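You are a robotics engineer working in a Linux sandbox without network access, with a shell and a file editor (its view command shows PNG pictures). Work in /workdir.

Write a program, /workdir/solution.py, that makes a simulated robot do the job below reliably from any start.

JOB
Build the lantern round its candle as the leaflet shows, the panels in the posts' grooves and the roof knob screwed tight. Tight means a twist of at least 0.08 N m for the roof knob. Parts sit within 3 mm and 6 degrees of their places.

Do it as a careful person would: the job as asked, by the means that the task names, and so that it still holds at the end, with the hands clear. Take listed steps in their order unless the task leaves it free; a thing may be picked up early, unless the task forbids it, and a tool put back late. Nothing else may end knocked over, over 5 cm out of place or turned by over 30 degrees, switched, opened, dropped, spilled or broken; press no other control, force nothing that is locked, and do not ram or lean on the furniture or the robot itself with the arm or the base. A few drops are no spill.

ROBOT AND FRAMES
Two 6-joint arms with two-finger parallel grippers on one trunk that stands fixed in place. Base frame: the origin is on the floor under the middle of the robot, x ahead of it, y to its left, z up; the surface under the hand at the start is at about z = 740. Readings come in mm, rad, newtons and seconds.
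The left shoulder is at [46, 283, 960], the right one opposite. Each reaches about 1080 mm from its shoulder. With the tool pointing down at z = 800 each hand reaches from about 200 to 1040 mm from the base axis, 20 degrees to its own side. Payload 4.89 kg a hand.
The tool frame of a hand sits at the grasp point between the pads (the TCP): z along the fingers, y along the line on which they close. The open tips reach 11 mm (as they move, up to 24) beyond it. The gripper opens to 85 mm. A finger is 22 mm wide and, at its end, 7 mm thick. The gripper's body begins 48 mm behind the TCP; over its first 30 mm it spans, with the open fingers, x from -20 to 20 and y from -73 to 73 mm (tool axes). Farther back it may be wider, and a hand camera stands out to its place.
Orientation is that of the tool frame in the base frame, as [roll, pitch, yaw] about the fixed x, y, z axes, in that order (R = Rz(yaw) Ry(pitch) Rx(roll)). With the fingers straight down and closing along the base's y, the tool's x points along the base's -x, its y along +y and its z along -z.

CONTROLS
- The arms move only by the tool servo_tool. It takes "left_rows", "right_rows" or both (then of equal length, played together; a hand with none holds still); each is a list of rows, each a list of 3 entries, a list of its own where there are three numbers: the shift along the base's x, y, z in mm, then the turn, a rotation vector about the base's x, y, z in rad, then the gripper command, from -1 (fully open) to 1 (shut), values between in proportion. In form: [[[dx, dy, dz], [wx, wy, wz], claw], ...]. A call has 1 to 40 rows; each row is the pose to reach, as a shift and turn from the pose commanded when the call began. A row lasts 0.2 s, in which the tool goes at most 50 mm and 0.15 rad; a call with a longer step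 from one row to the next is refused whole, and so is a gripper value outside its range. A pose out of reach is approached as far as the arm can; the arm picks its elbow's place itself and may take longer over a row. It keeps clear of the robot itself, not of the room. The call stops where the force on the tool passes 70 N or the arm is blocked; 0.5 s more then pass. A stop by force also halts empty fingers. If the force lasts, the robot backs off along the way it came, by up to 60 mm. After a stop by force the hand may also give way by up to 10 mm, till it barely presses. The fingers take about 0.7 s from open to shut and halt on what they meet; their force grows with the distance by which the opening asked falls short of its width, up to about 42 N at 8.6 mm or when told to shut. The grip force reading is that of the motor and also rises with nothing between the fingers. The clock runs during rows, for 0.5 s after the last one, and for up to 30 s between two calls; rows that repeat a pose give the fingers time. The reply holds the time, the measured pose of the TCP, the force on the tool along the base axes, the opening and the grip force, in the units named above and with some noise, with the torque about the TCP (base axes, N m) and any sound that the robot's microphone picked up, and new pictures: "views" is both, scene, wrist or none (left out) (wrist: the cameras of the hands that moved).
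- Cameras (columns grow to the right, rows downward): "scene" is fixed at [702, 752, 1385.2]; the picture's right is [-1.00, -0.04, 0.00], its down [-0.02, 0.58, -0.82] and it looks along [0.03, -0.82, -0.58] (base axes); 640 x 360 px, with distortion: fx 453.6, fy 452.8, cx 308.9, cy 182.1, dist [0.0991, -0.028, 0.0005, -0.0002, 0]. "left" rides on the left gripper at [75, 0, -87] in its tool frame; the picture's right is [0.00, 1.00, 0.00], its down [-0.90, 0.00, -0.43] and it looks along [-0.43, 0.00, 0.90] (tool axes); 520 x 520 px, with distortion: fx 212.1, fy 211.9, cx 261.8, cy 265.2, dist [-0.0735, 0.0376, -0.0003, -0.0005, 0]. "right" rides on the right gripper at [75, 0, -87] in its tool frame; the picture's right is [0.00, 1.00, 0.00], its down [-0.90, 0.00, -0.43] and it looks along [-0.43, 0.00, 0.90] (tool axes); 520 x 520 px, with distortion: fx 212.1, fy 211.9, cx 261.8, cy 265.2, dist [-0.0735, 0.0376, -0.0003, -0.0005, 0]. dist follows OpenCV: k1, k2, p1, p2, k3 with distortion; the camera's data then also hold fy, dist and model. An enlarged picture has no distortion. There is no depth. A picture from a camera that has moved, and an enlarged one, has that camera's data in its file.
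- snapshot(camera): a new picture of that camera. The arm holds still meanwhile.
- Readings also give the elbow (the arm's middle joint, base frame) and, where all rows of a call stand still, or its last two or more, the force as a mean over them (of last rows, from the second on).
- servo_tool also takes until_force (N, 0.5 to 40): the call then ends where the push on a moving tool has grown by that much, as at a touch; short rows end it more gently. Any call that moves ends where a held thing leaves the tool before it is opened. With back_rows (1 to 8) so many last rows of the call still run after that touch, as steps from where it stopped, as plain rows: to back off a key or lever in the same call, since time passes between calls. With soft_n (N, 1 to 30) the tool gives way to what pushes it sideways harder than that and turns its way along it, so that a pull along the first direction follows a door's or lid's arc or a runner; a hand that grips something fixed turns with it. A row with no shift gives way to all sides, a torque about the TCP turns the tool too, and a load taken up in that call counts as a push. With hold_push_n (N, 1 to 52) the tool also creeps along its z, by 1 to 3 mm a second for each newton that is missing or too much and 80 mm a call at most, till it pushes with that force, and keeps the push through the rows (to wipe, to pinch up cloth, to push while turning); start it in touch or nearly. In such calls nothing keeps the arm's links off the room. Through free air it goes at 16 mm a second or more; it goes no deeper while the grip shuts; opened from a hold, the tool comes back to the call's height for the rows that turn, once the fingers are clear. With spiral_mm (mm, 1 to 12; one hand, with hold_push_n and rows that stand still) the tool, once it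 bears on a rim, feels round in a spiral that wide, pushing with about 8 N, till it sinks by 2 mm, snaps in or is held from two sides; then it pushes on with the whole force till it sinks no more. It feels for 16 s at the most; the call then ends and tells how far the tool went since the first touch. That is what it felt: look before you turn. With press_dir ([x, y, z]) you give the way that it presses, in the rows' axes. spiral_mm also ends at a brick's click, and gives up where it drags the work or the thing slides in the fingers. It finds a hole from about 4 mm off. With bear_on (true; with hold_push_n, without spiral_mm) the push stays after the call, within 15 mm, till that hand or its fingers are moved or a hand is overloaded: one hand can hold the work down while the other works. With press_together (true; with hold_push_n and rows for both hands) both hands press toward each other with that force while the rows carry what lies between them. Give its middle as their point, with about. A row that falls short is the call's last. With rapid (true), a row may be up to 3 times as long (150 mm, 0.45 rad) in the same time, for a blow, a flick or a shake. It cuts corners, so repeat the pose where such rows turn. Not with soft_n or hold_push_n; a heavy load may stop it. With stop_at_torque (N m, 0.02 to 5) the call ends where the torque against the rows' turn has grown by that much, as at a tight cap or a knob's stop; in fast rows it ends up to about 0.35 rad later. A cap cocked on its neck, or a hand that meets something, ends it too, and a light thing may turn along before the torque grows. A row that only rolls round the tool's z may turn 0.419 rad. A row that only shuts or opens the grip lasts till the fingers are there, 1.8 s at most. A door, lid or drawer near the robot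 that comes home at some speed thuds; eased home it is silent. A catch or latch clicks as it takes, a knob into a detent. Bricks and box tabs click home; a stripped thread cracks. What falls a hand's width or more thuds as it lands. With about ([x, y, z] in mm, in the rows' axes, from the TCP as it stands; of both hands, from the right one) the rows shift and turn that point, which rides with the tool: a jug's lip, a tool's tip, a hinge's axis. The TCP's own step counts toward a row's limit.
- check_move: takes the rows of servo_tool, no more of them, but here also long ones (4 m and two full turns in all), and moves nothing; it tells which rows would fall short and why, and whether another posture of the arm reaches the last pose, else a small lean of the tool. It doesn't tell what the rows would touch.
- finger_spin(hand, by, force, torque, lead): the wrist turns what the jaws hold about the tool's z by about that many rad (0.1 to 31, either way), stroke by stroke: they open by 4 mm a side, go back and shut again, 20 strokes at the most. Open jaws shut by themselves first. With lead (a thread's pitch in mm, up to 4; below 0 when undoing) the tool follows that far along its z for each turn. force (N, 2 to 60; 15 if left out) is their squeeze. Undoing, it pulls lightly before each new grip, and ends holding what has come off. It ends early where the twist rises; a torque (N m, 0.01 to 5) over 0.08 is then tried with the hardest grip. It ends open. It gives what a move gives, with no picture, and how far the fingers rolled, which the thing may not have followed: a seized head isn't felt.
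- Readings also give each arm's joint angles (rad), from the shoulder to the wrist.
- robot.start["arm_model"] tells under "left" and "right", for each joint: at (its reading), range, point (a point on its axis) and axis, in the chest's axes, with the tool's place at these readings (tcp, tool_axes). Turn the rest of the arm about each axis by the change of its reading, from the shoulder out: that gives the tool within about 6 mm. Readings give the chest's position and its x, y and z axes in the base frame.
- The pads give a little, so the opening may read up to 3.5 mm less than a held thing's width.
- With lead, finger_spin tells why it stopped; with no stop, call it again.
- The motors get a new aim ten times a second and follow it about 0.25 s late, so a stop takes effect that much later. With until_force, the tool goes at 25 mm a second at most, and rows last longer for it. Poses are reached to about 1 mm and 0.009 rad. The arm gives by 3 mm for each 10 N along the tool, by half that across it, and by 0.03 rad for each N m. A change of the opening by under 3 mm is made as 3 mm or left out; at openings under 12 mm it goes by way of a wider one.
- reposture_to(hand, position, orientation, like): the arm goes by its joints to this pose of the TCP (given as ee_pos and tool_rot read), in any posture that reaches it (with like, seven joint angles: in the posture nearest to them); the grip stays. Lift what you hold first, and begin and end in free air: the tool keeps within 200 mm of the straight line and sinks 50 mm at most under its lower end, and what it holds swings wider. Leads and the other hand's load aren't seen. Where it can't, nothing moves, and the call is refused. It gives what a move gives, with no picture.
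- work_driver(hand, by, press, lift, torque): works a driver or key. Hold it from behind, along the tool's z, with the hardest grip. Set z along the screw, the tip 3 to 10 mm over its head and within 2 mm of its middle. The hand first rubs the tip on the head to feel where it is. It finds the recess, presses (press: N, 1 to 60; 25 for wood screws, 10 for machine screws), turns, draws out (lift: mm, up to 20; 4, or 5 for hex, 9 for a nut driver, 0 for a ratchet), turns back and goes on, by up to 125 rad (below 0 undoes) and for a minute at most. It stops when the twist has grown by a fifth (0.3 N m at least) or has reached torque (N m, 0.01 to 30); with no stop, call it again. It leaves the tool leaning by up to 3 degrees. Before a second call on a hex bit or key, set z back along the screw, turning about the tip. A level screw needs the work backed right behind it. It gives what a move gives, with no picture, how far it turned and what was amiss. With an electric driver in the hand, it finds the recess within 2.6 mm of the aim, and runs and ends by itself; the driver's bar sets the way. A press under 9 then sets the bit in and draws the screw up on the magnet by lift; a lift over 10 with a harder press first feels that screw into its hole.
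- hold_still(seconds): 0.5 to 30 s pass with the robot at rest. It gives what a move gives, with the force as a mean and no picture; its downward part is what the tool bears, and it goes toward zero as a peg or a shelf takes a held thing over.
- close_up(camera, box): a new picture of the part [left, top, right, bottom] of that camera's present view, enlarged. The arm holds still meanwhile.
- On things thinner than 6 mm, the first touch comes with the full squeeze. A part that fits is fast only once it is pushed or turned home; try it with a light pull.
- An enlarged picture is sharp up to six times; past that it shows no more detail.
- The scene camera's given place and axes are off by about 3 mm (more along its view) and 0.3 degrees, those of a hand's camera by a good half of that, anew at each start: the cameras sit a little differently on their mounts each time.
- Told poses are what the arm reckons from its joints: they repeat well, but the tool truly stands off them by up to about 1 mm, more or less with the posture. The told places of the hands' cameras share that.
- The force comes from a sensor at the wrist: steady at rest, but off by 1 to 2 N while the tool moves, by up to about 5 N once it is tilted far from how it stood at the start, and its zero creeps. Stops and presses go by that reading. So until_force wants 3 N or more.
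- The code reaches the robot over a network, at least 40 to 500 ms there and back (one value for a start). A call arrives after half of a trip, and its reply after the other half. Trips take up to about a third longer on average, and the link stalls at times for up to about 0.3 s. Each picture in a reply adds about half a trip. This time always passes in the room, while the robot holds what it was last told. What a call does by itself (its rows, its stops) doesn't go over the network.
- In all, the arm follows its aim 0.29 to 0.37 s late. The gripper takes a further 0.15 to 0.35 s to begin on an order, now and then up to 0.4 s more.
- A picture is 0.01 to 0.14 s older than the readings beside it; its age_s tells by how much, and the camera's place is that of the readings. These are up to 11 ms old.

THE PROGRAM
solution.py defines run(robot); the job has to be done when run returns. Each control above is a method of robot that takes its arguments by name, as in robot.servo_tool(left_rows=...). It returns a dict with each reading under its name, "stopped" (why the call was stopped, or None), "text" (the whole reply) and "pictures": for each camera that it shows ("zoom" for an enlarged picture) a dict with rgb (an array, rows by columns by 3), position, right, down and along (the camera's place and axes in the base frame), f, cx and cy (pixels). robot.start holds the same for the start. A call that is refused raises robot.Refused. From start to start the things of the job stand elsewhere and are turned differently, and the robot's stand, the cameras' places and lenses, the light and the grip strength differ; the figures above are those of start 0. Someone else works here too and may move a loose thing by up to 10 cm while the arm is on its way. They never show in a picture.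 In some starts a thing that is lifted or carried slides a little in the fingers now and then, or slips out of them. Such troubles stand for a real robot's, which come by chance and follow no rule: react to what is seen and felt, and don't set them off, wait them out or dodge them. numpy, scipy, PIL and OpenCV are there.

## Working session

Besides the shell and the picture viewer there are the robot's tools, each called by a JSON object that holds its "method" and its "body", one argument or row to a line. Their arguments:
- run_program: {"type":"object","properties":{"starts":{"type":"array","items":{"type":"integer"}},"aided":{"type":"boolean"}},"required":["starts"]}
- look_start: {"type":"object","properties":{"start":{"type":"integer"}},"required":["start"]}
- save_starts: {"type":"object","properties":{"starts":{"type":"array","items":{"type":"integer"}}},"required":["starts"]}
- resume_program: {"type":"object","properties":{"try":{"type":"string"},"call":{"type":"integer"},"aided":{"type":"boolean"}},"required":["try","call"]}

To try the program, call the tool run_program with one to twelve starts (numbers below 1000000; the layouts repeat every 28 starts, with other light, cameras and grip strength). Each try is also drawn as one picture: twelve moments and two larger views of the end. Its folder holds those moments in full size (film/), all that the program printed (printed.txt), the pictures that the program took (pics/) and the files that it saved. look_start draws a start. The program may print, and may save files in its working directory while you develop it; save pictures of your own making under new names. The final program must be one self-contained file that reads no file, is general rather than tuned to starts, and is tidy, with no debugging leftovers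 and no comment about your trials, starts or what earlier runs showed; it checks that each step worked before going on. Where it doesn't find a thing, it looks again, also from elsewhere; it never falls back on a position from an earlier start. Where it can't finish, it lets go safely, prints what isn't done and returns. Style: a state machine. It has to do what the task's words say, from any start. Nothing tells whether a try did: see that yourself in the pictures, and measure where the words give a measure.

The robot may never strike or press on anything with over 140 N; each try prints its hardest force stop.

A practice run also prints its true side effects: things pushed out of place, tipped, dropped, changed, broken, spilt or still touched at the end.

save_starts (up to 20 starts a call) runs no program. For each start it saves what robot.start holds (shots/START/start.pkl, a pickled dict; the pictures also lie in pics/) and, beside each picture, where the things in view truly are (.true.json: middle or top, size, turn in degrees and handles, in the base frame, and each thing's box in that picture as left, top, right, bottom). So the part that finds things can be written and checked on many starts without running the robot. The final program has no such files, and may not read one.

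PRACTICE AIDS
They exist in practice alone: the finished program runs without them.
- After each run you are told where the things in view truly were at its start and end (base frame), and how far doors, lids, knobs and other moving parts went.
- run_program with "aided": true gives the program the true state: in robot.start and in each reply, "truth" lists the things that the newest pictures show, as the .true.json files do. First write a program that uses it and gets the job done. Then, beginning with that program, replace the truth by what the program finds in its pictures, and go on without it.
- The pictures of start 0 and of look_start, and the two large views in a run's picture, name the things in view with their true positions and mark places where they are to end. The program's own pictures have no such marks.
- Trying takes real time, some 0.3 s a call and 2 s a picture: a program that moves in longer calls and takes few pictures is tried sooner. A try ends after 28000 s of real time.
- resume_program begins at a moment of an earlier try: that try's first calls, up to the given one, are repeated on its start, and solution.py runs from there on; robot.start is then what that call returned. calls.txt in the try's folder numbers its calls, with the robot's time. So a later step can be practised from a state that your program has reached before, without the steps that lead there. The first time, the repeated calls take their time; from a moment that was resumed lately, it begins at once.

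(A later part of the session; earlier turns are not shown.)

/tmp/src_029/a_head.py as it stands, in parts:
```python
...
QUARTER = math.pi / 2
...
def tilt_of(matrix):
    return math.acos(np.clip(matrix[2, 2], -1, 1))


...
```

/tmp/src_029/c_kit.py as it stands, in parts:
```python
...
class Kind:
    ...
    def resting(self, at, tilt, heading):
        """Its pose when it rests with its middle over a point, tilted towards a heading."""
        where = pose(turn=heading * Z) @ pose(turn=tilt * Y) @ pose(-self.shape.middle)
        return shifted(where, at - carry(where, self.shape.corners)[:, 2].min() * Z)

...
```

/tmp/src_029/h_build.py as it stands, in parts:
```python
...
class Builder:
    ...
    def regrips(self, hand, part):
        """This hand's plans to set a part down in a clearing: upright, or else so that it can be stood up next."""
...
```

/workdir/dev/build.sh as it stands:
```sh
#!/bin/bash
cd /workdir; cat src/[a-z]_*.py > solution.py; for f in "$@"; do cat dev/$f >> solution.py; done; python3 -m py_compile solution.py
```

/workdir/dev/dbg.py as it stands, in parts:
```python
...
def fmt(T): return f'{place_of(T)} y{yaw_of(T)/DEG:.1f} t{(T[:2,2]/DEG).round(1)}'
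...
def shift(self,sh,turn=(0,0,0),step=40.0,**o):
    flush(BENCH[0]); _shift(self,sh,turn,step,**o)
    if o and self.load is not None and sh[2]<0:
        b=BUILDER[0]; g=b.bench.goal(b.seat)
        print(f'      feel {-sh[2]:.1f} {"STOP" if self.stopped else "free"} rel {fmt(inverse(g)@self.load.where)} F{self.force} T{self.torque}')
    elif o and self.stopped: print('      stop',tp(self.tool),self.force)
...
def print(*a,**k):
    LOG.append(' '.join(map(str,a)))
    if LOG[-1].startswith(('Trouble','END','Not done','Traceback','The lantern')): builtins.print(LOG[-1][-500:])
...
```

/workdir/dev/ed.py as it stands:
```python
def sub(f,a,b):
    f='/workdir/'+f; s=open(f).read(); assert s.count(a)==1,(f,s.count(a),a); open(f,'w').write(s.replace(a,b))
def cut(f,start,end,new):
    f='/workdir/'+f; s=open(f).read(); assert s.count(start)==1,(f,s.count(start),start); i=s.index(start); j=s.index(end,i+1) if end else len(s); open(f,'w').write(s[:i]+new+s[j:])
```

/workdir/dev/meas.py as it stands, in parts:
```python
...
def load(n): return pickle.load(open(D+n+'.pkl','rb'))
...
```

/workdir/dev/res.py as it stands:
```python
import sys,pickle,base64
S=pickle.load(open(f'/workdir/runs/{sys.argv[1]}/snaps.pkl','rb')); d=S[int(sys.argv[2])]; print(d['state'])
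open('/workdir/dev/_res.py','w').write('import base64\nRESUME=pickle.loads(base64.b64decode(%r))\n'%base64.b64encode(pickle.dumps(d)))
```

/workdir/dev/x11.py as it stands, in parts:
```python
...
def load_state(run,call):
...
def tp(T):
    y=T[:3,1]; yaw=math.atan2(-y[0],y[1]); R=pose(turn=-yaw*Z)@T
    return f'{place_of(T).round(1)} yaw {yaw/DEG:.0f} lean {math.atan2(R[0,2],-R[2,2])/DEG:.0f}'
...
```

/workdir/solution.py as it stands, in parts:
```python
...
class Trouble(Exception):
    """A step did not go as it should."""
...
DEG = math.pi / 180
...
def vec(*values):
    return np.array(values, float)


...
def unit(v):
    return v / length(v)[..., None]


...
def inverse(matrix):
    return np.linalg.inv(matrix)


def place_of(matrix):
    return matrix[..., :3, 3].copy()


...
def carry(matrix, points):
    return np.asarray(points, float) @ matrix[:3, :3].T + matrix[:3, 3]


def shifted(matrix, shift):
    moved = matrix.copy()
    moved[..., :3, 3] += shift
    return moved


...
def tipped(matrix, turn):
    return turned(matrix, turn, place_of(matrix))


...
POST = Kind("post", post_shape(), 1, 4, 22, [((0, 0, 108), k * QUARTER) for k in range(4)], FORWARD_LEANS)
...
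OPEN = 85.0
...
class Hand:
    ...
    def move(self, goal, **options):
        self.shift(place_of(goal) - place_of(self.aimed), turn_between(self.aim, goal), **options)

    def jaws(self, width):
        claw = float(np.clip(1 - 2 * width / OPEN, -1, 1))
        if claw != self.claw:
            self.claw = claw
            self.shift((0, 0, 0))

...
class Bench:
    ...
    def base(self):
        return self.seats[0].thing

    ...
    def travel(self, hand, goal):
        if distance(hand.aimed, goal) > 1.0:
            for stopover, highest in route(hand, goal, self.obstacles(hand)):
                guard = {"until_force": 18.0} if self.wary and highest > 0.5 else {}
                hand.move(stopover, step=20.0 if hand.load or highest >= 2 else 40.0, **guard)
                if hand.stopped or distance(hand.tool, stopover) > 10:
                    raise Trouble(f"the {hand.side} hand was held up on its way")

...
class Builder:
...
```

{"method": "resume_program", "body": {
  "try": "026_start111",
  "call": 111,
  "aided": true
}}

```text
start 111: the program ran to its end; ended at 1291 s after 438 calls; force stops 0; side effects: none; picture: runs/030_start111/film.png
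truly, at the start (base frame, mm): candle dish middle [880.0, -215.0, 757.0], turned -90.0 degrees; pillar candle middle [944.0, -341.0, 787.0], turned -137.0 degrees; corner post middle [852.0, 163.0, 823.0], turned -90.0 degrees; crossed panel middle [770.0, 300.0, 810.0], turned -90.0 degrees; corner post middle [852.0, 97.0, 823.0], turned -180.0 degrees; crossed panel middle [820.0, 300.0, 810.0], turned -90.0 degrees; corner post middle [918.0, 163.0, 823.0], turned 0.0 degrees; crossed panel middle [870.0, 300.0, 810.0], turned -90.0 degrees; corner post middle [918.0, 97.0, 823.0], turned -90.0 degrees; crossed panel middle [920.0, 300.0, 810.0], turned -90.0 degrees; top frame middle [718.0, 127.0, 758.0], turned -90.0 degrees; lantern roof middle [725.0, -255.0, 792.0], turned -90.0 degrees; cupola dome middle [836.0, -426.0, 756.0], turned 79.0 degrees; roof knob middle [764.0, -360.0, 762.0], turned 156.0 degrees; lantern work board middle [785.0, -65.0, 754.0], turned -90.0 degrees; lantern base middle [775.0, -65.0, 764.0], turned -90.0 degrees
truly, at the end (base frame, mm): candle dish middle [775.0, -65.0, 781.0], turned -90.0 degrees; pillar candle middle [775.0, -65.0, 816.0], turned -136.0 degrees; corner post middle [717.0, -7.0, 831.0], turned -90.0 degrees; crossed panel middle [775.0, -7.0, 836.0], turned 180.0 degrees; corner post middle [717.0, -123.0, 831.0], turned 0.0 degrees; crossed panel middle [717.0, -65.0, 836.0], turned 90.0 degrees; corner post middle [833.0, -123.0, 831.0], turned 90.0 degrees; crossed panel middle [775.0, -123.0, 836.0], turned 180.0 degrees; corner post middle [833.0, -7.0, 831.0], turned -180.0 degrees; crossed panel middle [833.0, -65.0, 836.0], turned -90.0 degrees; top frame middle [775.0, -65.0, 904.0],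 turned -90.0 degrees; lantern roof middle [775.0, -65.0, 948.0], turned -91.0 degrees; cupola dome middle [774.0, -65.0, 974.0], turned 99.0 degrees; roof knob middle [775.0, -65.0, 994.0], turned 124.0 degrees
The lantern is built and its knob is tight.
END 549 calls 187 pics t1290 r1630 built 15
```

```bash
cd /workdir; grep "^\[\|=====\|Trouble\|TRUE post" runs/030_start111/log.txt | cut -c1-170 | head -50; python3 dev/st4.py '030*'; cat dev/x_knob.py
```

```text
[111 t0 r184] recover
[111 t0 r184] release
[113 t214 r188] survey
        TRUE post [884.0, 52.0, 819.0] yaw -129.0 tilt 0 | off [18.2 22.   0. ] 17.1 mine tilt 0.0
        TRUE post [852.0, 97.0, 823.0] yaw -180.0 tilt 0 | off [0.5 1.5 0. ] 0.2 mine tilt 0.0
        TRUE post [918.0, 163.0, 823.0] yaw 0.0 tilt 0 | off [0.5 1.5 0. ] 0.3 mine tilt 0.0
        TRUE post [884.0, 52.0, 819.0] yaw -129.0 tilt 0 | off [1.1 2.  0. ] 0.2 mine tilt 0.0
[135 t271 r326] choose
==================== post left [879.7  52.6 883.4] yaw -39 lean 20 -> [832.3  -3.2 895.4] yaw -90 lean 20
[135 t271 r326] view_seat
[138 t302 r334] sight
        TRUE post [884.0, 52.0, 819.0] yaw -129.0 tilt 0 | off [1.3 1.4 0. ] -2.2 mine tilt 0.0
[141 t306 r341] pick
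        TRUE post [883.0, 52.0, 847.0] yaw -129.0 tilt 0 | off [-0.4  2.   0.2] 0.5 mine tilt 0.1
[149 t320 r364] bring
        TRUE post [833.0, -7.0, 889.0] yaw -180.0 tilt 1 | off [-0.   0.8  0.1] 0.0 mine tilt 0.2
[152 t328 r381] sound
        TRUE post [839.0, -7.0, 858.0] yaw -180.0 tilt 0 | off [0.6 1.5 0.3] 0.0 mine tilt 0.2
[157 t338 r398] enter
        TRUE post [833.0, -7.0, 852.0] yaw -180.0 tilt 0 | off [ 0.2  1.1 -0. ] -0.0 mine tilt 0.3
[161 t345 r413] lower
[163 t349 r420] release
[166 t353 r425] choose
[166 t353 r425] choose
==================== post left [917.5 165.6 887.4] yaw -90 lean 20 -> [ 828.6 -123.9  895.4] yaw 0 lean 20
[166 t353 r425] view_seat
[169 t359 r430] sight
[172 t364 r436] pick
        TRUE post [918.0, 163.0, 851.0] yaw 0.0 tilt 0 | off [-0.1  1.7 -0.2] 0.0 mine tilt 0.3
[180 t378 r452] bring
        TRUE post [832.0, -123.0, 889.0] yaw 90.0 tilt 0 | off [0.1 1.5 0.2] 0.2 mine tilt 0.2
        TRUE post [833.0, -7.0, 831.0] yaw -180.0 tilt 0 | off [1.  1.4 0. ] -0.7 mine tilt 0.0
[184 t387 r465] sound
        TRUE post [832.0, -129.0, 858.0] yaw 90.0 tilt 0 | off [-0.1  1.7  0.4] -0.4 mine tilt 0.1
[189 t396 r476] enter
        TRUE post [832.0, -124.0, 852.0] yaw 90.0 tilt 0 | off [-0.4  1.2  0. ] -0.3 mine tilt 0.1
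[193 t402 r487] lower
[195 t406 r493] release
        TRUE post [833.0, -123.0, 831.0] yaw 90.0 tilt 0 | off [1.1 1.7 0. ] -0.3 mine tilt 0.0
[198 t410 r498] choose
[198 t410 r498] choose
==================== post left [851.4  93.4 886.6] yaw 90 lean 10 -> [ 716.5 -122.8  894.6] yaw -90 lean 10
[198 t410 r498] view_seat
[201 t417 r503] sight
        TRUE post [852.0, 97.0, 823.0] yaw -180.0 tilt 0 | off [-2.  -2.1  0. ] 0.3 mine tilt 0.0
[204 t423 r510] pick
        TRUE post [852.0, 97.0, 851.0] yaw 180.0 tilt 0 | off [-0.7  1.2  0.2] 0.6 mine tilt 0.3
[212 t438 r526] bring
        TRUE post [717.0, -122.0, 889.0] yaw 1.0 tilt 0 | off [0.7 1.4 0.3] 0.9 mine tilt 0.2
[216 t450 r542] sound

def knob_truth(robot,hand,tag):
    r=robot.snapshot(camera=hand.side); T=r['truth']; T=T['things'] if isinstance(T,dict) else T
    t=[t for t in T if t['name']=='roof knob']
    builtins.print(tag,t and {k:t[0][k] for k in('centre','yaw','tilt','foot_top_z')},hand.width); TRUTH[0]=None
    return t[0] if t else None
def experiment(self):
    bench=self.bench; hand=bench.hands[1]; knob=[t for t in bench.things if t.kind is KNOB][0]
    bench.things.remove(knob); bench.wary=False
    c=carry(knob.where,13*Z); hand.jaws(KNOB.opening)
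    def T(c,yaw,lean): return tool_pose(c,yaw*DEG,lean*DEG)@pose((-0.7,0,5.5-fingertip(27.5)))
    for yaw in range(-120,121,30): builtins.print(yaw,[(round(float(risk(hand,T(c,yaw,l)[None],bench.obstacles(hand))[0])),round(hand.posture(T(c,yaw,l)[None])[0][0])) for l in(38,-52,0)])
    to=vec(760,-450,762)
    steps=[(0,38,60,-52),(60,38,60,-52),(60,25,60,-25),(60,25,60,-25),(60,15,60,-15),(60,15,60,-15),(60,15,60,-15),(60,15,60,-15)]
    for y0,l0,y1,l1 in steps:
        bench.travel(hand,shifted(T(c,y0,l0),40*Z)); t=knob_truth(self.robot,hand,f'before {y0} {l0}->{l1}'); hand.look(c,25)
        if t: c=vec(*t['centre'])
        hand.move(shifted(T(c,y0,l0),40*Z)); hand.move(T(c,y0,l0),step=4.0,until_force=8.0); hand.jaws(0); hand.shift(40*Z,step=8.0)
        hand.move(shifted(T(to,y1,l1),40*Z),step=25.0); knob_truth(self.robot,hand,'held'); hand.look(to+40*Z,25)
        hand.move(shifted(T(to,y1,l1),-4*Z),step=3.0,until_force=4.0); knob_truth(self.robot,hand,'down')
        hand.jaws(KNOB.opening); hand.shift(40*Z,step=8.0); t=knob_truth(self.robot,hand,'after'); self.robot.hold_still(seconds=3); t=knob_truth(self.robot,hand,'later'); hand.look(to,25)
        c=vec(*t['centre'])
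Builder.choose=experimentTraceback (most recent call last):
  File "/workdir/dev/st4.py", line 14, in <module>
    if st in('recover','put_back'): cur.append(st.upper())
                                    ^^^^^^^^^^
AttributeError: 'NoneType' object has no attribute 'append'
```

```bash
cd /workdir/dev; cp -r ../src /tmp/src_030; cp ../solution.py /tmp/x; cat > x_post.py <<'E'

CASES=[((70,112),(0.3,-1)),((100,108),(-1,0.25))][::-1]
CASES=[((125,100),(0.1,-1)),((60,108),(-1,0.3))]
_bring=Builder.bring
def bring(self):
    done=sum(s.thing is not None for s in self.bench.seats if s.kind is POST)
    if self.part.kind is POST and CASES and done==2-len(CASES):
        at,way=CASES.pop(0); hand=self.hand; way=unit(vec(*way,0))
        where=shifted(self.part.where,carry(self.bench.base.where,(*at,45))-place_of(self.part.where))
        self.bench.travel(hand,where@inverse(hand.grip))
        hand.move(tipped(shifted(where,-38*Z),14*DEG*np.cross(Z,way))@inverse(hand.grip),step=8.0,until_force=5.0)
        builtins.print('laying',fmt(self.part.where))
        hand.load=None; hand.jaws(OPEN); hand.shift(60*Z); self.part.where=where
        raise Trouble('laid down')
    return _bring(self)
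Builder.bring=bring
STOP_AT=lambda b,name: name=='view_seat' and sum(s.thing is not None for s in b.bench.seats if s.kind is POST)>=2
E
./build.sh dbg.py x_post.py
```

```text
(no output)
```

{"method": "run_program", "body": {
  "starts": [0],
  "aided": true
}}

```text
start 0: the program ran to its end; ended at 576 s after 231 calls; force stops 0; side effects: none; picture: runs/031_start0/film.png
truly, at the start (base frame, mm): candle dish middle [868.0, -291.0, 757.0], turned -163.0 degrees; pillar candle middle [884.0, -463.0, 787.0], turned 74.0 degrees; corner post middle [852.0, 163.0, 823.0], turned -90.0 degrees; crossed panel middle [770.0, 300.0, 810.0], turned -90.0 degrees; corner post middle [852.0, 97.0, 823.0], turned -180.0 degrees; crossed panel middle [820.0, 300.0, 810.0], turned -90.0 degrees; corner post middle [918.0, 163.0, 823.0], turned 0.0 degrees; crossed panel middle [870.0, 300.0, 810.0], turned -90.0 degrees; corner post middle [918.0, 97.0, 823.0], turned -90.0 degrees; crossed panel middle [920.0, 300.0, 810.0], turned -90.0 degrees; top frame middle [718.0, 127.0, 758.0], turned -90.0 degrees; lantern roof middle [725.0, -255.0, 792.0], turned -90.0 degrees; cupola dome middle [925.0, -370.0, 756.0], turned -168.0 degrees; roof knob middle [818.0, -466.0, 762.0], turned -101.0 degrees; lantern work board middle [785.0, -65.0, 754.0], turned -90.0 degrees; lantern base middle [775.0, -65.0, 764.0], turned -90.0 degrees
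truly, at the end (base frame, mm): candle dish middle [775.0, -65.0, 781.0], turned -163.0 degrees; pillar candle middle [775.0, -65.0, 816.0], turned 74.0 degrees; corner post middle [833.0, -7.0, 831.0], turned 180.0 degrees; crossed panel middle [770.0, 300.0, 810.0], turned -90.0 degrees; corner post middle [852.0, 97.0, 823.0], turned 180.0 degrees; crossed panel middle [820.0, 300.0, 810.0], turned -90.0 degrees; corner post middle [764.0, 32.0, 760.0], turned -87.0 degrees; crossed panel middle [870.0, 300.0, 810.0], turned -90.0 degrees; corner post middle [918.0, 97.0, 823.0], turned -90.0 degrees; crossed panel middle [920.0, 300.0, 810.0], turned -90.0 degrees; top frame middle [718.0, 127.0, 758.0], turned -90.0 degrees; lantern roof middle [725.0, -255.0, 792.0], turned -90.0 degrees; cupola dome middle [925.0, -370.0, 756.0], turned -168.0 degrees; roof knob middle [818.0, -466.0, 762.0], turned -101.0 degrees
laying [899.74  36.07 771.05] y-90.5 t[ 0.4 -7.9]
Trouble: laid down
laying [835.31  43.26 756.6 ] y-0.9 t[-13.    3.4]
Trouble: laid down
Trouble: no grip takes the post to its place
Trouble: no grip takes the post to its place
Trouble: no grip takes the post to its place
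Trouble: no grip takes the post to its place
Trouble: no grip takes the post to its place
Trouble: no grip takes the post to its place
Trouble: no grip takes the post to its place
Trouble: no grip takes the post to its place
Trouble: no grip takes the post to its place
Trouble: no grip takes the post to its place
Trouble: no grip takes the post to its place
Not done: post not in its place; post not in its place; post not in its place; panel not in its place; panel not in its place; panel not in its place; panel not in its place; top frame not in its place; roof not in its place; dome not in its place; knob not in its place; roof knob not tight
END 231 calls 113 pics t576 r844 built 4
```

```bash
cd /workdir; grep "^\[\|=====\|Trouble\|TRUE post\|stance" runs/031_start0/log.txt | cut -c1-170 | sed -n 22,110p
```

```text
[79 t170 r230] pick
[87 t184 r244] bring
[90 t192 r254] enter
[94 t201 r265] lower
[95 t203 r269] release
[98 t207 r278] choose
[98 t207 r278] choose
==================== post left [850.2 162.5 886.6] yaw -0 lean 10 -> [833.2  -5.8 894.6] yaw -90 lean 10
[99 t212 r283] view_seat
[101 t216 r288] sight
[104 t220 r296] pick
        TRUE post [852.0, 163.0, 851.0] yaw -90.0 tilt 0 | off [-0.4  0.4  0.3] 0.4 mine tilt 0.1
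Trouble: laid down
[118 t252 r339] recover
[118 t252 r339] release
[120 t257 r342] survey
        TRUE post [899.0, 37.0, 819.0] yaw -88.0 tilt 0 | off [-1.1  1.6  0. ] 2.4 mine tilt 0.0
    v054 stance 0.47 tilt 90 heading 180 middle [719.76  31.79 760.  ]
    v054 stance 0.67 tilt 90 heading 34 middle [917.06  51.66 760.  ]
    v054 stance 0.52 tilt 90 heading -179 middle [897.55  62.51 760.  ]
    v054 stance 0.52 tilt 90 heading 180 middle [869.08  62.36 760.  ]
    v054 stance 0.64 tilt 90 heading -90 middle [936.57 -52.95 760.  ]
[137 t329 r450] choose
==================== post left [895.   36.4 883.4] yaw 1 lean 20 -> [833.1  -3.7 895.4] yaw -90 lean 20
[137 t329 r450] view_seat
[140 t340 r459] sight
[143 t345 r467] pick
        TRUE post [899.0, 37.0, 847.0] yaw -88.0 tilt 0 | off [-1.2  0.3  0.3] 0.2 mine tilt 0.1
[151 t361 r486] bring
        TRUE post [833.0, -6.0, 889.0] yaw -180.0 tilt 0 | off [-0.1  0.9 -0.3] -0.2 mine tilt 0.2
[154 t369 r501] sound
        TRUE post [827.0, -7.0, 858.0] yaw 180.0 tilt 0 | off [-0.3  0.  -0.2] 0.2 mine tilt 0.2
[159 t379 r517] enter
        TRUE post [833.0, -7.0, 852.0] yaw 180.0 tilt 0 | off [-0.6 -0.3  0.4] 0.2 mine tilt 0.1
[163 t387 r530] lower
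[165 t391 r539] release
[168 t395 r546] choose
[168 t395 r546] choose
==================== post left [918.  166.7 887.4] yaw -91 lean 20 -> [ 829.1 -122.7  895.4] yaw -0 lean 20
[168 t395 r546] view_seat
[172 t404 r555] sight
[176 t409 r566] pick
        TRUE post [918.0, 163.0, 851.0] yaw 0.0 tilt 0 | off [ 0.1  1.1 -0.1] 0.9 mine tilt 0.4
Trouble: laid down
[189 t438 r610] recover
[189 t438 r610] release
[191 t443 r614] survey
        TRUE post [764.0, 32.0, 760.0] yaw -87.0 tilt 90 | off [-71.3 -10.9 -59. ] 3.9 mine tilt 0.0
    v081 stance 0.91 tilt 90 heading -177 middle [764.05  31.06 760.  ]
    v081 stance 0.47 tilt 90 heading 180 middle [720.82  31.51 760.  ]
    v081 stance 0.47 tilt 90 heading 179 middle [781.5   57.29 760.  ]
    v081 stance 0.48 tilt 90 heading 179 middle [829.46  56.62 760.  ]
    v081 stance 0.58 tilt 90 heading -90 middle [936.55 -67.28 760.  ]
    v089 stance 0.88 tilt 90 heading -177 middle [764.46  31.18 760.  ]
[206 t507 r725] choose
Trouble: no grip takes the post to its place
[206 t507 r729] recover
[206 t507 r729] survey
[210 t519 r742] choose
Trouble: no grip takes the post to its place
[210 t519 r747] recover
[210 t519 r747] survey
[212 t519 r755] choose
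Trouble: no grip takes the post to its place
[212 t519 r759] recover
[212 t519 r759] survey
[214 t519 r764] choose
Trouble: no grip takes the post to its place
[214 t519 r769] recover
[214 t519 r769] survey
[216 t519 r776] choose
Trouble: no grip takes the post to its place
[216 t519 r779] recover
[216 t519 r779] survey
[218 t519 r784] choose
Trouble: no grip takes the post to its place
[218 t519 r787] recover
[218 t519 r787] survey
[220 t519 r792] choose
Trouble: no grip takes the post to its place
[220 t519 r795] recover
[220 t519 r795] survey
[222 t519 r800] choose
Trouble: no grip takes the post to its place
[222 t519 r804] recover
[222 t519 r804] survey
[224 t519 r810] choose
Trouble: no grip takes the post to its place
[224 t519 r813] recover
```

View /workdir/runs/031_start0/film.png

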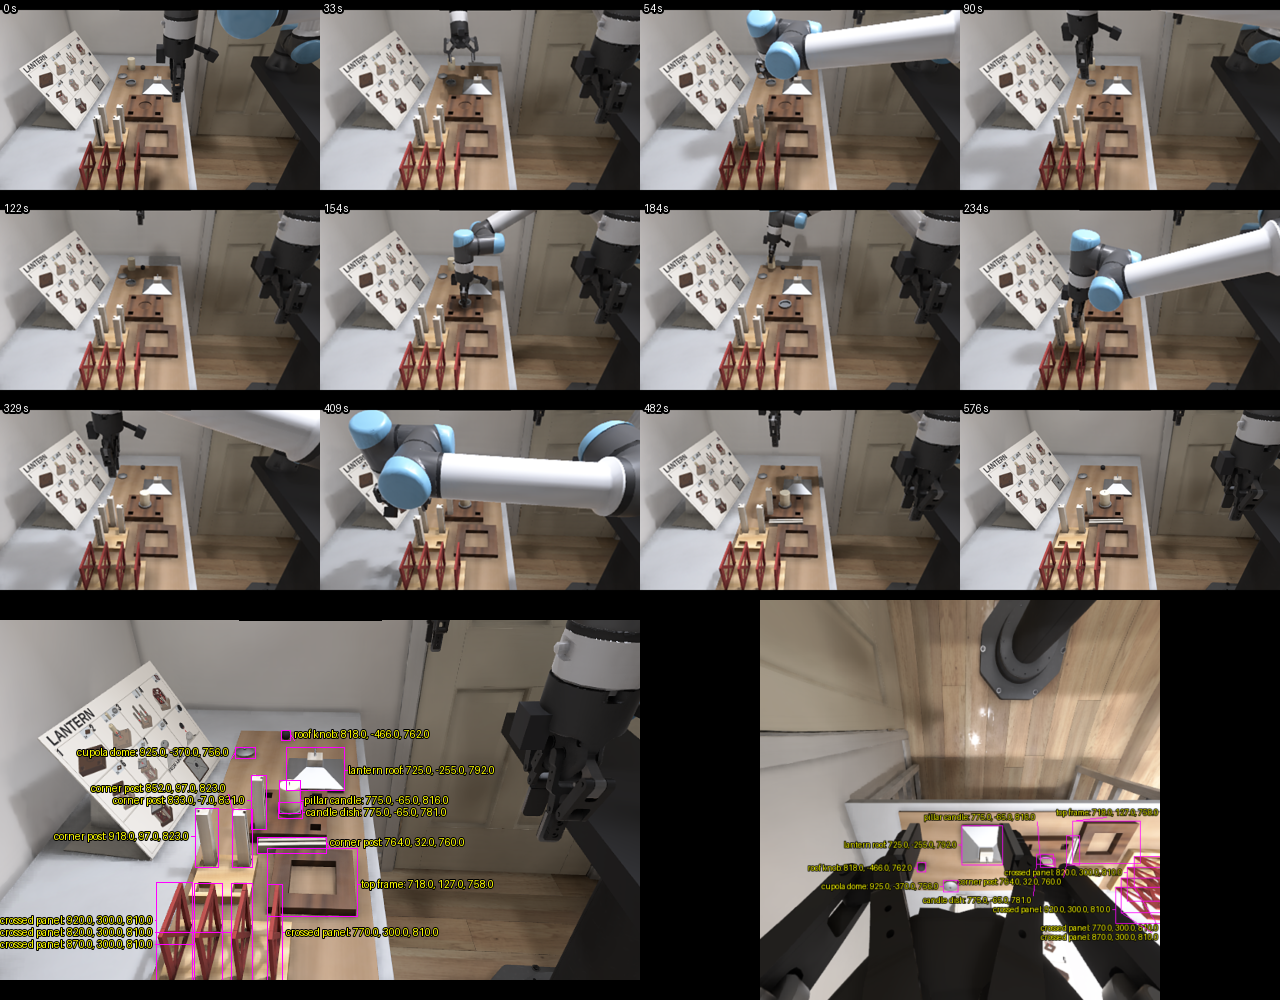

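```bash
cd /workdir/dev; python3 - <<'E'
import pickle
S=pickle.load(open('/workdir/runs/031_start0/snaps.pkl','rb')); print([(k,S[k]['state']) for k in sorted(S) if 100<=k<=190])
from ed import *
sub('dev/x_post.py','CASES=[((125,100),(0.1,-1)),((60,108),(-1,0.3))]','CASES=[((125,60),(0.05,-1))]')
E
python3 res.py 031_start0 184 && ./build.sh dbg.py x_post.py _res.py
```

```text
[(101, 'sight'), (104, 'pick'), (118, 'recover'), (120, 'survey'), (137, 'choose'), (140, 'sight'), (143, 'pick'), (151, 'bring'), (154, 'sound'), (159, 'enter'), (163, 'lower'), (165, 'release'), (168, 'choose'), (172, 'sight'), (176, 'pick'), (189, 'recover')]Traceback (most recent call last):
  File "/workdir/dev/res.py", line 2, in <module>
    S=pickle.load(open(f'/workdir/runs/{sys.argv[1]}/snaps.pkl','rb')); d=S[int(sys.argv[2])]; print(d['state'])
                                                                          ~^^^^^^^^^^^^^^^^^^
KeyError: 184
```

```bash
cd /workdir/dev; python3 res.py 031_start0 176 && ./build.sh dbg.py x_post.py _res.py
```

```text
pick
```

{"method": "resume_program", "body": {
  "try": "031_start0",
  "call": 176,
  "aided": true
}}

```text
start 0: the program ran to its end; ended at 478 s after 29 calls; force stops 0; side effects: none; picture: runs/032_start0/film.png
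truly, at the start (base frame, mm): candle dish middle [868.0, -291.0, 757.0], turned -163.0 degrees; pillar candle middle [884.0, -463.0, 787.0], turned 74.0 degrees; corner post middle [852.0, 163.0, 823.0], turned -90.0 degrees; crossed panel middle [770.0, 300.0, 810.0], turned -90.0 degrees; corner post middle [852.0, 97.0, 823.0], turned -180.0 degrees; crossed panel middle [820.0, 300.0, 810.0], turned -90.0 degrees; corner post middle [918.0, 163.0, 823.0], turned 0.0 degrees; crossed panel middle [870.0, 300.0, 810.0], turned -90.0 degrees; corner post middle [918.0, 97.0, 823.0], turned -90.0 degrees; crossed panel middle [920.0, 300.0, 810.0], turned -90.0 degrees; top frame middle [718.0, 127.0, 758.0], turned -90.0 degrees; lantern roof middle [725.0, -255.0, 792.0], turned -90.0 degrees; cupola dome middle [925.0, -370.0, 756.0], turned -168.0 degrees; roof knob middle [818.0, -466.0, 762.0], turned -101.0 degrees; lantern work board middle [785.0, -65.0, 754.0], turned -90.0 degrees; lantern base middle [775.0, -65.0, 764.0], turned -90.0 degrees
truly, at the end (base frame, mm): candle dish middle [775.0, -65.0, 781.0], turned -163.0 degrees; pillar candle middle [775.0, -65.0, 816.0], turned 74.0 degrees; corner post middle [833.0, -7.0, 831.0], turned 180.0 degrees; crossed panel middle [770.0, 300.0, 810.0], turned -90.0 degrees; corner post middle [852.0, 97.0, 823.0], turned 180.0 degrees; crossed panel middle [820.0, 300.0, 810.0], turned -90.0 degrees; corner post middle [833.0, -123.0, 831.0], turned 90.0 degrees; crossed panel middle [870.0, 300.0, 810.0], turned -90.0 degrees; corner post middle [918.0, 97.0, 823.0], turned -90.0 degrees; crossed panel middle [920.0, 300.0, 810.0], turned -90.0 degrees; top frame middle [718.0, 127.0, 758.0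], turned -90.0 degrees; lantern roof middle [725.0, -255.0, 792.0], turned -90.0 degrees; cupola dome middle [925.0, -370.0, 756.0], turned -168.0 degrees; roof knob middle [818.0, -466.0, 762.0], turned -101.0 degrees; lantern base middle [775.0, -65.0, 764.0], turned -90.0 degrees; lantern work board middle [785.0, -65.0, 754.0], turned -90.0 degrees
Trouble: the left hand has no room where it is to go
Not done: post not in its place; post not in its place; panel not in its place; panel not in its place; panel not in its place; panel not in its place; top frame not in its place; roof not in its place; dome not in its place; knob not in its place; roof knob not tight
END 205 calls 86 pics t477 r536 built 5
```

```bash
cd /workdir; grep "^\[\|=====\|Trouble\|TRUE post\|stance" runs/032_start0/log.txt | cut -c1-170 | head -30
```

```text
[176 t0 r422] pick
Trouble: the left hand has no room where it is to go
        TRUE post [918.0, 163.0, 850.0] yaw 0.0 tilt 0 | off [-0.1  0.5 -0.4] 0.7 mine tilt 0.1
[184 t424 r443] recover
[185 t431 r454] survey
        TRUE post [724.0, -65.0, 1068.0] yaw 91.0 tilt 8 | off [-1.  -0.3  0.4] 0.9 mine tilt 8.4
[189 t439 r471] bring
        TRUE post [832.0, -123.0, 889.0] yaw 91.0 tilt 0 | off [-0.5  0.2 -0.5] 0.9 mine tilt 0.3
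[191 t450 r490] sound
        TRUE post [833.0, -128.0, 858.0] yaw 91.0 tilt 0 | off [-0.7  0.3 -0.1] 0.9 mine tilt 0.3
[196 t460 r509] enter
        TRUE post [833.0, -123.0, 852.0] yaw 91.0 tilt 0 | off [-0.8  0.4 -0. ] 0.9 mine tilt 0.3
[200 t470 r522] lower
[202 t473 r529] release
[205 t477 r536] choose
[205 t477 r536] choose
```

```bash
cd /workdir/dev; cat > x20.py <<'E'
from x11 import *
for at,heading,z in ((900,-50),-90,749),((890,-30),-80,749),((900,-20),-45,749),((790,40),170,767),((830,-45),-100,779),((900,-200),-120,749),((880,-200),180,749):
    b=load_state('026_start111',113); B=b.bench; B.lost=[]; post=b.part
    for h in B.hands: h.load=None
    post.where=POST.resting(vec(*at,z),QUARTER,heading*DEG); out=[]; t0=time.time()
    for flip in 0,1:
        post.where=POST.resting(vec(*at,z),QUARTER,(heading+180*flip)*DEG)
        p=min(min(b.regrips(h,post)) for h in B.hands)
        w=post.where@p.pick_grip@inverse(p.place_grip)
        out.append(f'{p.hand.side[0]} {p.cost:.0f} {tp(w@p.place_grip)} -> {tp(p.depot@p.place_grip)} tilt {tilt_of(p.depot)/DEG:.0f}')
    print(at,heading,z,f'{time.time()-t0:.0f}s'); [print('     ',o) for o in out]
E
python3 x20.py
```

```text
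(900, -50) -90 749 8s
      r 143 [ 900.  -107.4  780.3] yaw 90 lean 20 -> [ 690.7 -433.4  876.4] yaw 30 lean -70 tilt 0
      l 259 [900.    7.4 780.3] yaw 90 lean -20 -> [654.  316.5 876.4] yaw -0 lean 70 tilt 0
(890, -30) -80 749 6s
      r 145 [900.  -86.5 780.3] yaw -80 lean -20 -> [656.6 230.4 876.4] yaw 30 lean 70 tilt 0
      r 81132 [882.6  12.  780.3] yaw 100 lean 20 -> [ 715.8 -443.5  780.3] yaw -0 lean 20 tilt 90
(900, -20) -45 749 9s
      l 550 [930.1 -50.1 780.3] yaw -45 lean 20 -> [653.  353.4 780.3] yaw 120 lean 20 tilt 90
      l 131695 [864.6  15.4 781.6] yaw -45 lean 0 -> [674.3 338.1 869. ] yaw 90 lean -90 tilt 0
(790, 40) 170 767 10s
      l 125 [740.8  48.7 799.6] yaw -10 lean 0 -> [674.3 338.1 869. ] yaw 90 lean -90 tilt 0
      r 37483 [832.   32.6 798.3] yaw -10 lean 20 -> [ 715.8 -443.5  780.3] yaw -0 lean 20 tilt 90
(830, -45) -100 779 8s
      r 316 [ 818.7 -109.2  805.2] yaw -100 lean -45 -> [ 818.3 -215.7  884.2] yaw -0 lean 45 tilt 0
      r 496 [838.7   4.2 811.6] yaw 80 lean 0 -> [ 723.2 -443.5  781.6] yaw -0 lean 0 tilt 90
(900, -200) -120 749 9s
      r 91 [ 871.3 -249.7  780.3] yaw 60 lean 20 -> [ 690.7 -433.4  876.4] yaw 30 lean -70 tilt 0
      r 194 [ 925.  -156.7  781.6] yaw -120 lean 0 -> [ 683.9 -424.8  869. ] yaw 60 lean -90 tilt 0
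(880, -200) 180 749 10s
      r 131 [ 822.6 -200.   780.3] yaw -0 lean 20 -> [ 690.7 -433.4  876.4] yaw 30 lean -70 tilt 0
      r 472 [ 930.  -200.   781.6] yaw -0 lean 0 -> [ 723.2 -443.5  781.6] yaw -0 lean 0 tilt 90
```

```bash
cd /workdir/dev; python3 - <<'E'
from ed import *
sub('dev/x_post.py','CASES=[((125,60),(0.05,-1))]','CASES=[((-125,65),(-0.05,-1))]')
E
./build.sh dbg.py x_post.py _res.py
```

```text
(no output)
```

{"method": "resume_program", "body": {
  "try": "031_start0",
  "call": 176,
  "aided": true
}}

```text
start 0: the program ran to its end; ended at 708 s after 116 calls; force stops 0; side effects: none; picture: runs/033_start0/film.png
truly, at the start (base frame, mm): candle dish middle [868.0, -291.0, 757.0], turned -163.0 degrees; pillar candle middle [884.0, -463.0, 787.0], turned 74.0 degrees; corner post middle [852.0, 163.0, 823.0], turned -90.0 degrees; crossed panel middle [770.0, 300.0, 810.0], turned -90.0 degrees; corner post middle [852.0, 97.0, 823.0], turned -180.0 degrees; crossed panel middle [820.0, 300.0, 810.0], turned -90.0 degrees; corner post middle [918.0, 163.0, 823.0], turned 0.0 degrees; crossed panel middle [870.0, 300.0, 810.0], turned -90.0 degrees; corner post middle [918.0, 97.0, 823.0], turned -90.0 degrees; crossed panel middle [920.0, 300.0, 810.0], turned -90.0 degrees; top frame middle [718.0, 127.0, 758.0], turned -90.0 degrees; lantern roof middle [725.0, -255.0, 792.0], turned -90.0 degrees; cupola dome middle [925.0, -370.0, 756.0], turned -168.0 degrees; roof knob middle [818.0, -466.0, 762.0], turned -101.0 degrees; lantern work board middle [785.0, -65.0, 754.0], turned -90.0 degrees; lantern base middle [775.0, -65.0, 764.0], turned -90.0 degrees
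truly, at the end (base frame, mm): candle dish middle [775.0, -65.0, 781.0], turned -163.0 degrees; pillar candle middle [775.0, -65.0, 816.0], turned 74.0 degrees; corner post middle [833.0, -7.0, 831.0], turned 180.0 degrees; crossed panel middle [770.0, 300.0, 810.0], turned -90.0 degrees; corner post middle [852.0, 97.0, 823.0], turned 180.0 degrees; crossed panel middle [820.0, 300.0, 810.0], turned -90.0 degrees; corner post middle [833.0, -123.0, 831.0], turned 90.0 degrees; crossed panel middle [870.0, 300.0, 810.0], turned -90.0 degrees; corner post middle [918.0, 97.0, 823.0], turned -90.0 degrees; crossed panel middle [920.0, 300.0, 810.0], turned -90.0 degrees; top frame middle [718.0, 127.0, 758.0], turned -90.0 degrees; lantern roof middle [725.0, -255.0, 792.0], turned -90.0 degrees; cupola dome middle [925.0, -370.0, 756.0], turned -168.0 degrees; roof knob middle [818.0, -466.0, 762.0], turned -101.0 degrees
laying [649.81  -0.01 755.93] y-0.9 t[ -0.5 -13.9]
Trouble: laid down
Not done: post not in its place; post not in its place; panel not in its place; panel not in its place; panel not in its place; panel not in its place; top frame not in its place; roof not in its place; dome not in its place; knob not in its place; roof knob not tight
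END 292 calls 123 pics t708 r414 built 5
```

```bash
cd /workdir; grep "^\[\|=====\|Trouble\|TRUE post\|stance\|stop\|feel" runs/033_start0/log.txt | cut -c1-170 | head -70
```

```text
[176 t0 r1] pick
        TRUE post [917.0, 163.0, 836.0] yaw 0.0 tilt 1 | off [-0.6  1.7  0.7] 0.7 mine tilt 0.7
[184 t424 r19] set_down
      feel 17.4 STOP rel [285.48 -84.29  -8.74] y-90.6 t[ 0.2 -0.2] F[-0.4 -0.6  0.2] T[ 0.05 -0.06  0.03]
[185 t428 r23] release
[187 t432 r26] survey
        TRUE post [918.0, 164.0, 823.0] yaw 0.0 tilt 0 | off [-0.1  1.5  0.7] 0.7 mine tilt 0.3
[194 t435 r40] choose
==================== post left [917.7 167.5 887.4] yaw -91 lean 20 -> [ 828.8 -123.1  895.4] yaw -0 lean 20
[194 t435 r41] view_seat
[197 t447 r48] sight
[201 t453 r55] pick
        TRUE post [918.0, 164.0, 850.0] yaw 0.0 tilt 0 | off [ 0.1  0.9 -0.3] 0.8 mine tilt 0.0
      feel 41.0 free rel [122.84 183.43  -5.07] y-90.8 t[-13.9   0.5] F[-0.1 -0.3 -0.5] T[0.05 0.02 0.01]
Trouble: laid down
[214 t483 r90] recover
[214 t483 r90] release
[216 t487 r94] survey
        TRUE post [649.0, -84.0, 760.0] yaw -1.0 tilt 90 | off [ -1.2 -84.2 -59. ] -0.2 mine tilt 0.0
    v092 stance 0.91 tilt 90 heading -91 middle [648.43 -85.21 760.  ]
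    v092 stance 0.53 tilt 90 heading -91 middle [633.69 -84.4  760.  ]
    v092 stance 0.45 tilt 90 heading -0 middle [720.83  31.6  760.  ]
    v092 stance 0.37 tilt 90 heading -90 middle [606.38 -26.35 760.  ]
    v092 stance 0.38 tilt 90 heading -90 middle [606.38 -29.55 760.  ]
    v099 stance 0.85 tilt 90 heading -91 middle [648.38 -85.3  760.  ]
[230 t541 r187] choose
==================== post REGRIP right 124 [ 647.5 -142.7  780.3] yaw 89 lean 20 -> [ 693.7 -435.8  876.4] yaw 30 lean -70 tilt 90 0
[231 t548 r195] sight
    v102 stance 0.98 tilt 90 heading -91 middle [649.11 -85.33 760.  ]
[234 t552 r200] pick
    v104 stance 0.92 tilt 90 heading -91 middle [648.99 -84.32 760.  ]
        TRUE post [649.0, -84.0, 787.0] yaw -1.0 tilt 90 | off [ 0.  -0.6 -0.4] -0.1 mine tilt 90.0
[242 t566 r216] set_down
        TRUE post [677.0, -445.0, 869.0] yaw -60.0 tilt 1 | off [ 0.8  1.3 -0. ] -0.2 mine tilt 0.5
      feel 54.8 STOP rel [-322.74  158.73  -12.42] y30.1 t[ 0.3 -0.2] F[-1.  -2.2  3. ] T[ 0.29 -0.41 -0.09]
[246 t591 r246] release
[248 t595 r251] survey
[260 t630 r297] choose
==================== post right [ 674.9 -444.8  882.2] yaw -60 lean 10 -> [ 833.3 -125.7  894.6] yaw 90 lean 10
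[260 t630 r297] view_seat
        TRUE post [833.0, -7.0, 831.0] yaw 180.0 tilt 0 | off [-0.2  1.7  0. ] 1.1 mine tilt 0.0
[263 t637 r305] sight
[266 t644 r314] pick
        TRUE post [676.0, -446.0, 846.0] yaw -60.0 tilt 0 | off [-0.2  1.1  0.1] 1.0 mine tilt 0.5
[274 t658 r333] bring
      feel 76.8 free rel [-0.43 -0.15 58.04] y-0.3 t[0.3 0. ] F[ 0.3 -0.1  0.5] T[-0.02  0.05 -0.03]
        TRUE post [833.0, -125.0, 889.0] yaw 90.0 tilt 0 | off [-0.5 -0.6 -0.1] 0.6 mine tilt 0.3
[277 t677 r368] sound
      feel 35.1 free rel [-0.82 -6.39 22.4 ] y-0.2 t[ 0.3 -0. ] F[ 1.  -0.1  0.9] T[-0.01  0.11  0.01]
      feel 22.0 STOP rel [-0.78 -6.09 17.6 ] y-0.2 t[ 0.2 -0. ] F[ 0.6 -0.3  1.5] T[0.05 0.1  0.01]
        TRUE post [839.0, -124.0, 858.0] yaw 90.0 tilt 0 | off [-0.6 -0.3  0.3] 0.2 mine tilt 0.3
[282 t688 r383] enter
      feel 5.8 free rel [ 0.42 -0.74 20.66] y-0.2 t[ 0.3 -0. ] F[ 0.6 -0.3  0.1] T[ 0.04  0.1  -0.01]
        TRUE post [834.0, -123.0, 852.0] yaw 90.0 tilt 0 | off [-0.1  0.1  0.4] 0.2 mine tilt 0.3
      feel 9.5 free rel [ 0.46  0.34 11.31] y-0.1 t[ 0.3 -0. ] F[0.5 0.3 0.8] T[ 0.11  0.05 -0.01]
[286 t696 r397] lower
      feel 5.3 free rel [0.56 0.34 6.61] y-0.1 t[ 0.3 -0. ] F[ 0.8 -0.5  0.9] T[0.12 0.14 0.  ]
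      feel 13.1 STOP rel [ 0.66 -0.16 -0.19] y-0.1 t[ 0.3 -0. ] F[ 0.6 -0.3  1.8] T[0.06 0.09 0.  ]
[288 t699 r404] release
[291 t703 r410] choose
[291 t703 r410] choose
```

```bash
cd /workdir/dev; sed -i "s/if st in('recover','put_back'): cur.append/if cur and st in('recover','set_down'): cur.append/" st4.py; ./build.sh dbg.py; cp ../solution.py /tmp/good_034.py; rm -rf /tmp/src_034; cp -r ../src /tmp/src_034
```

```text
(no output)
```

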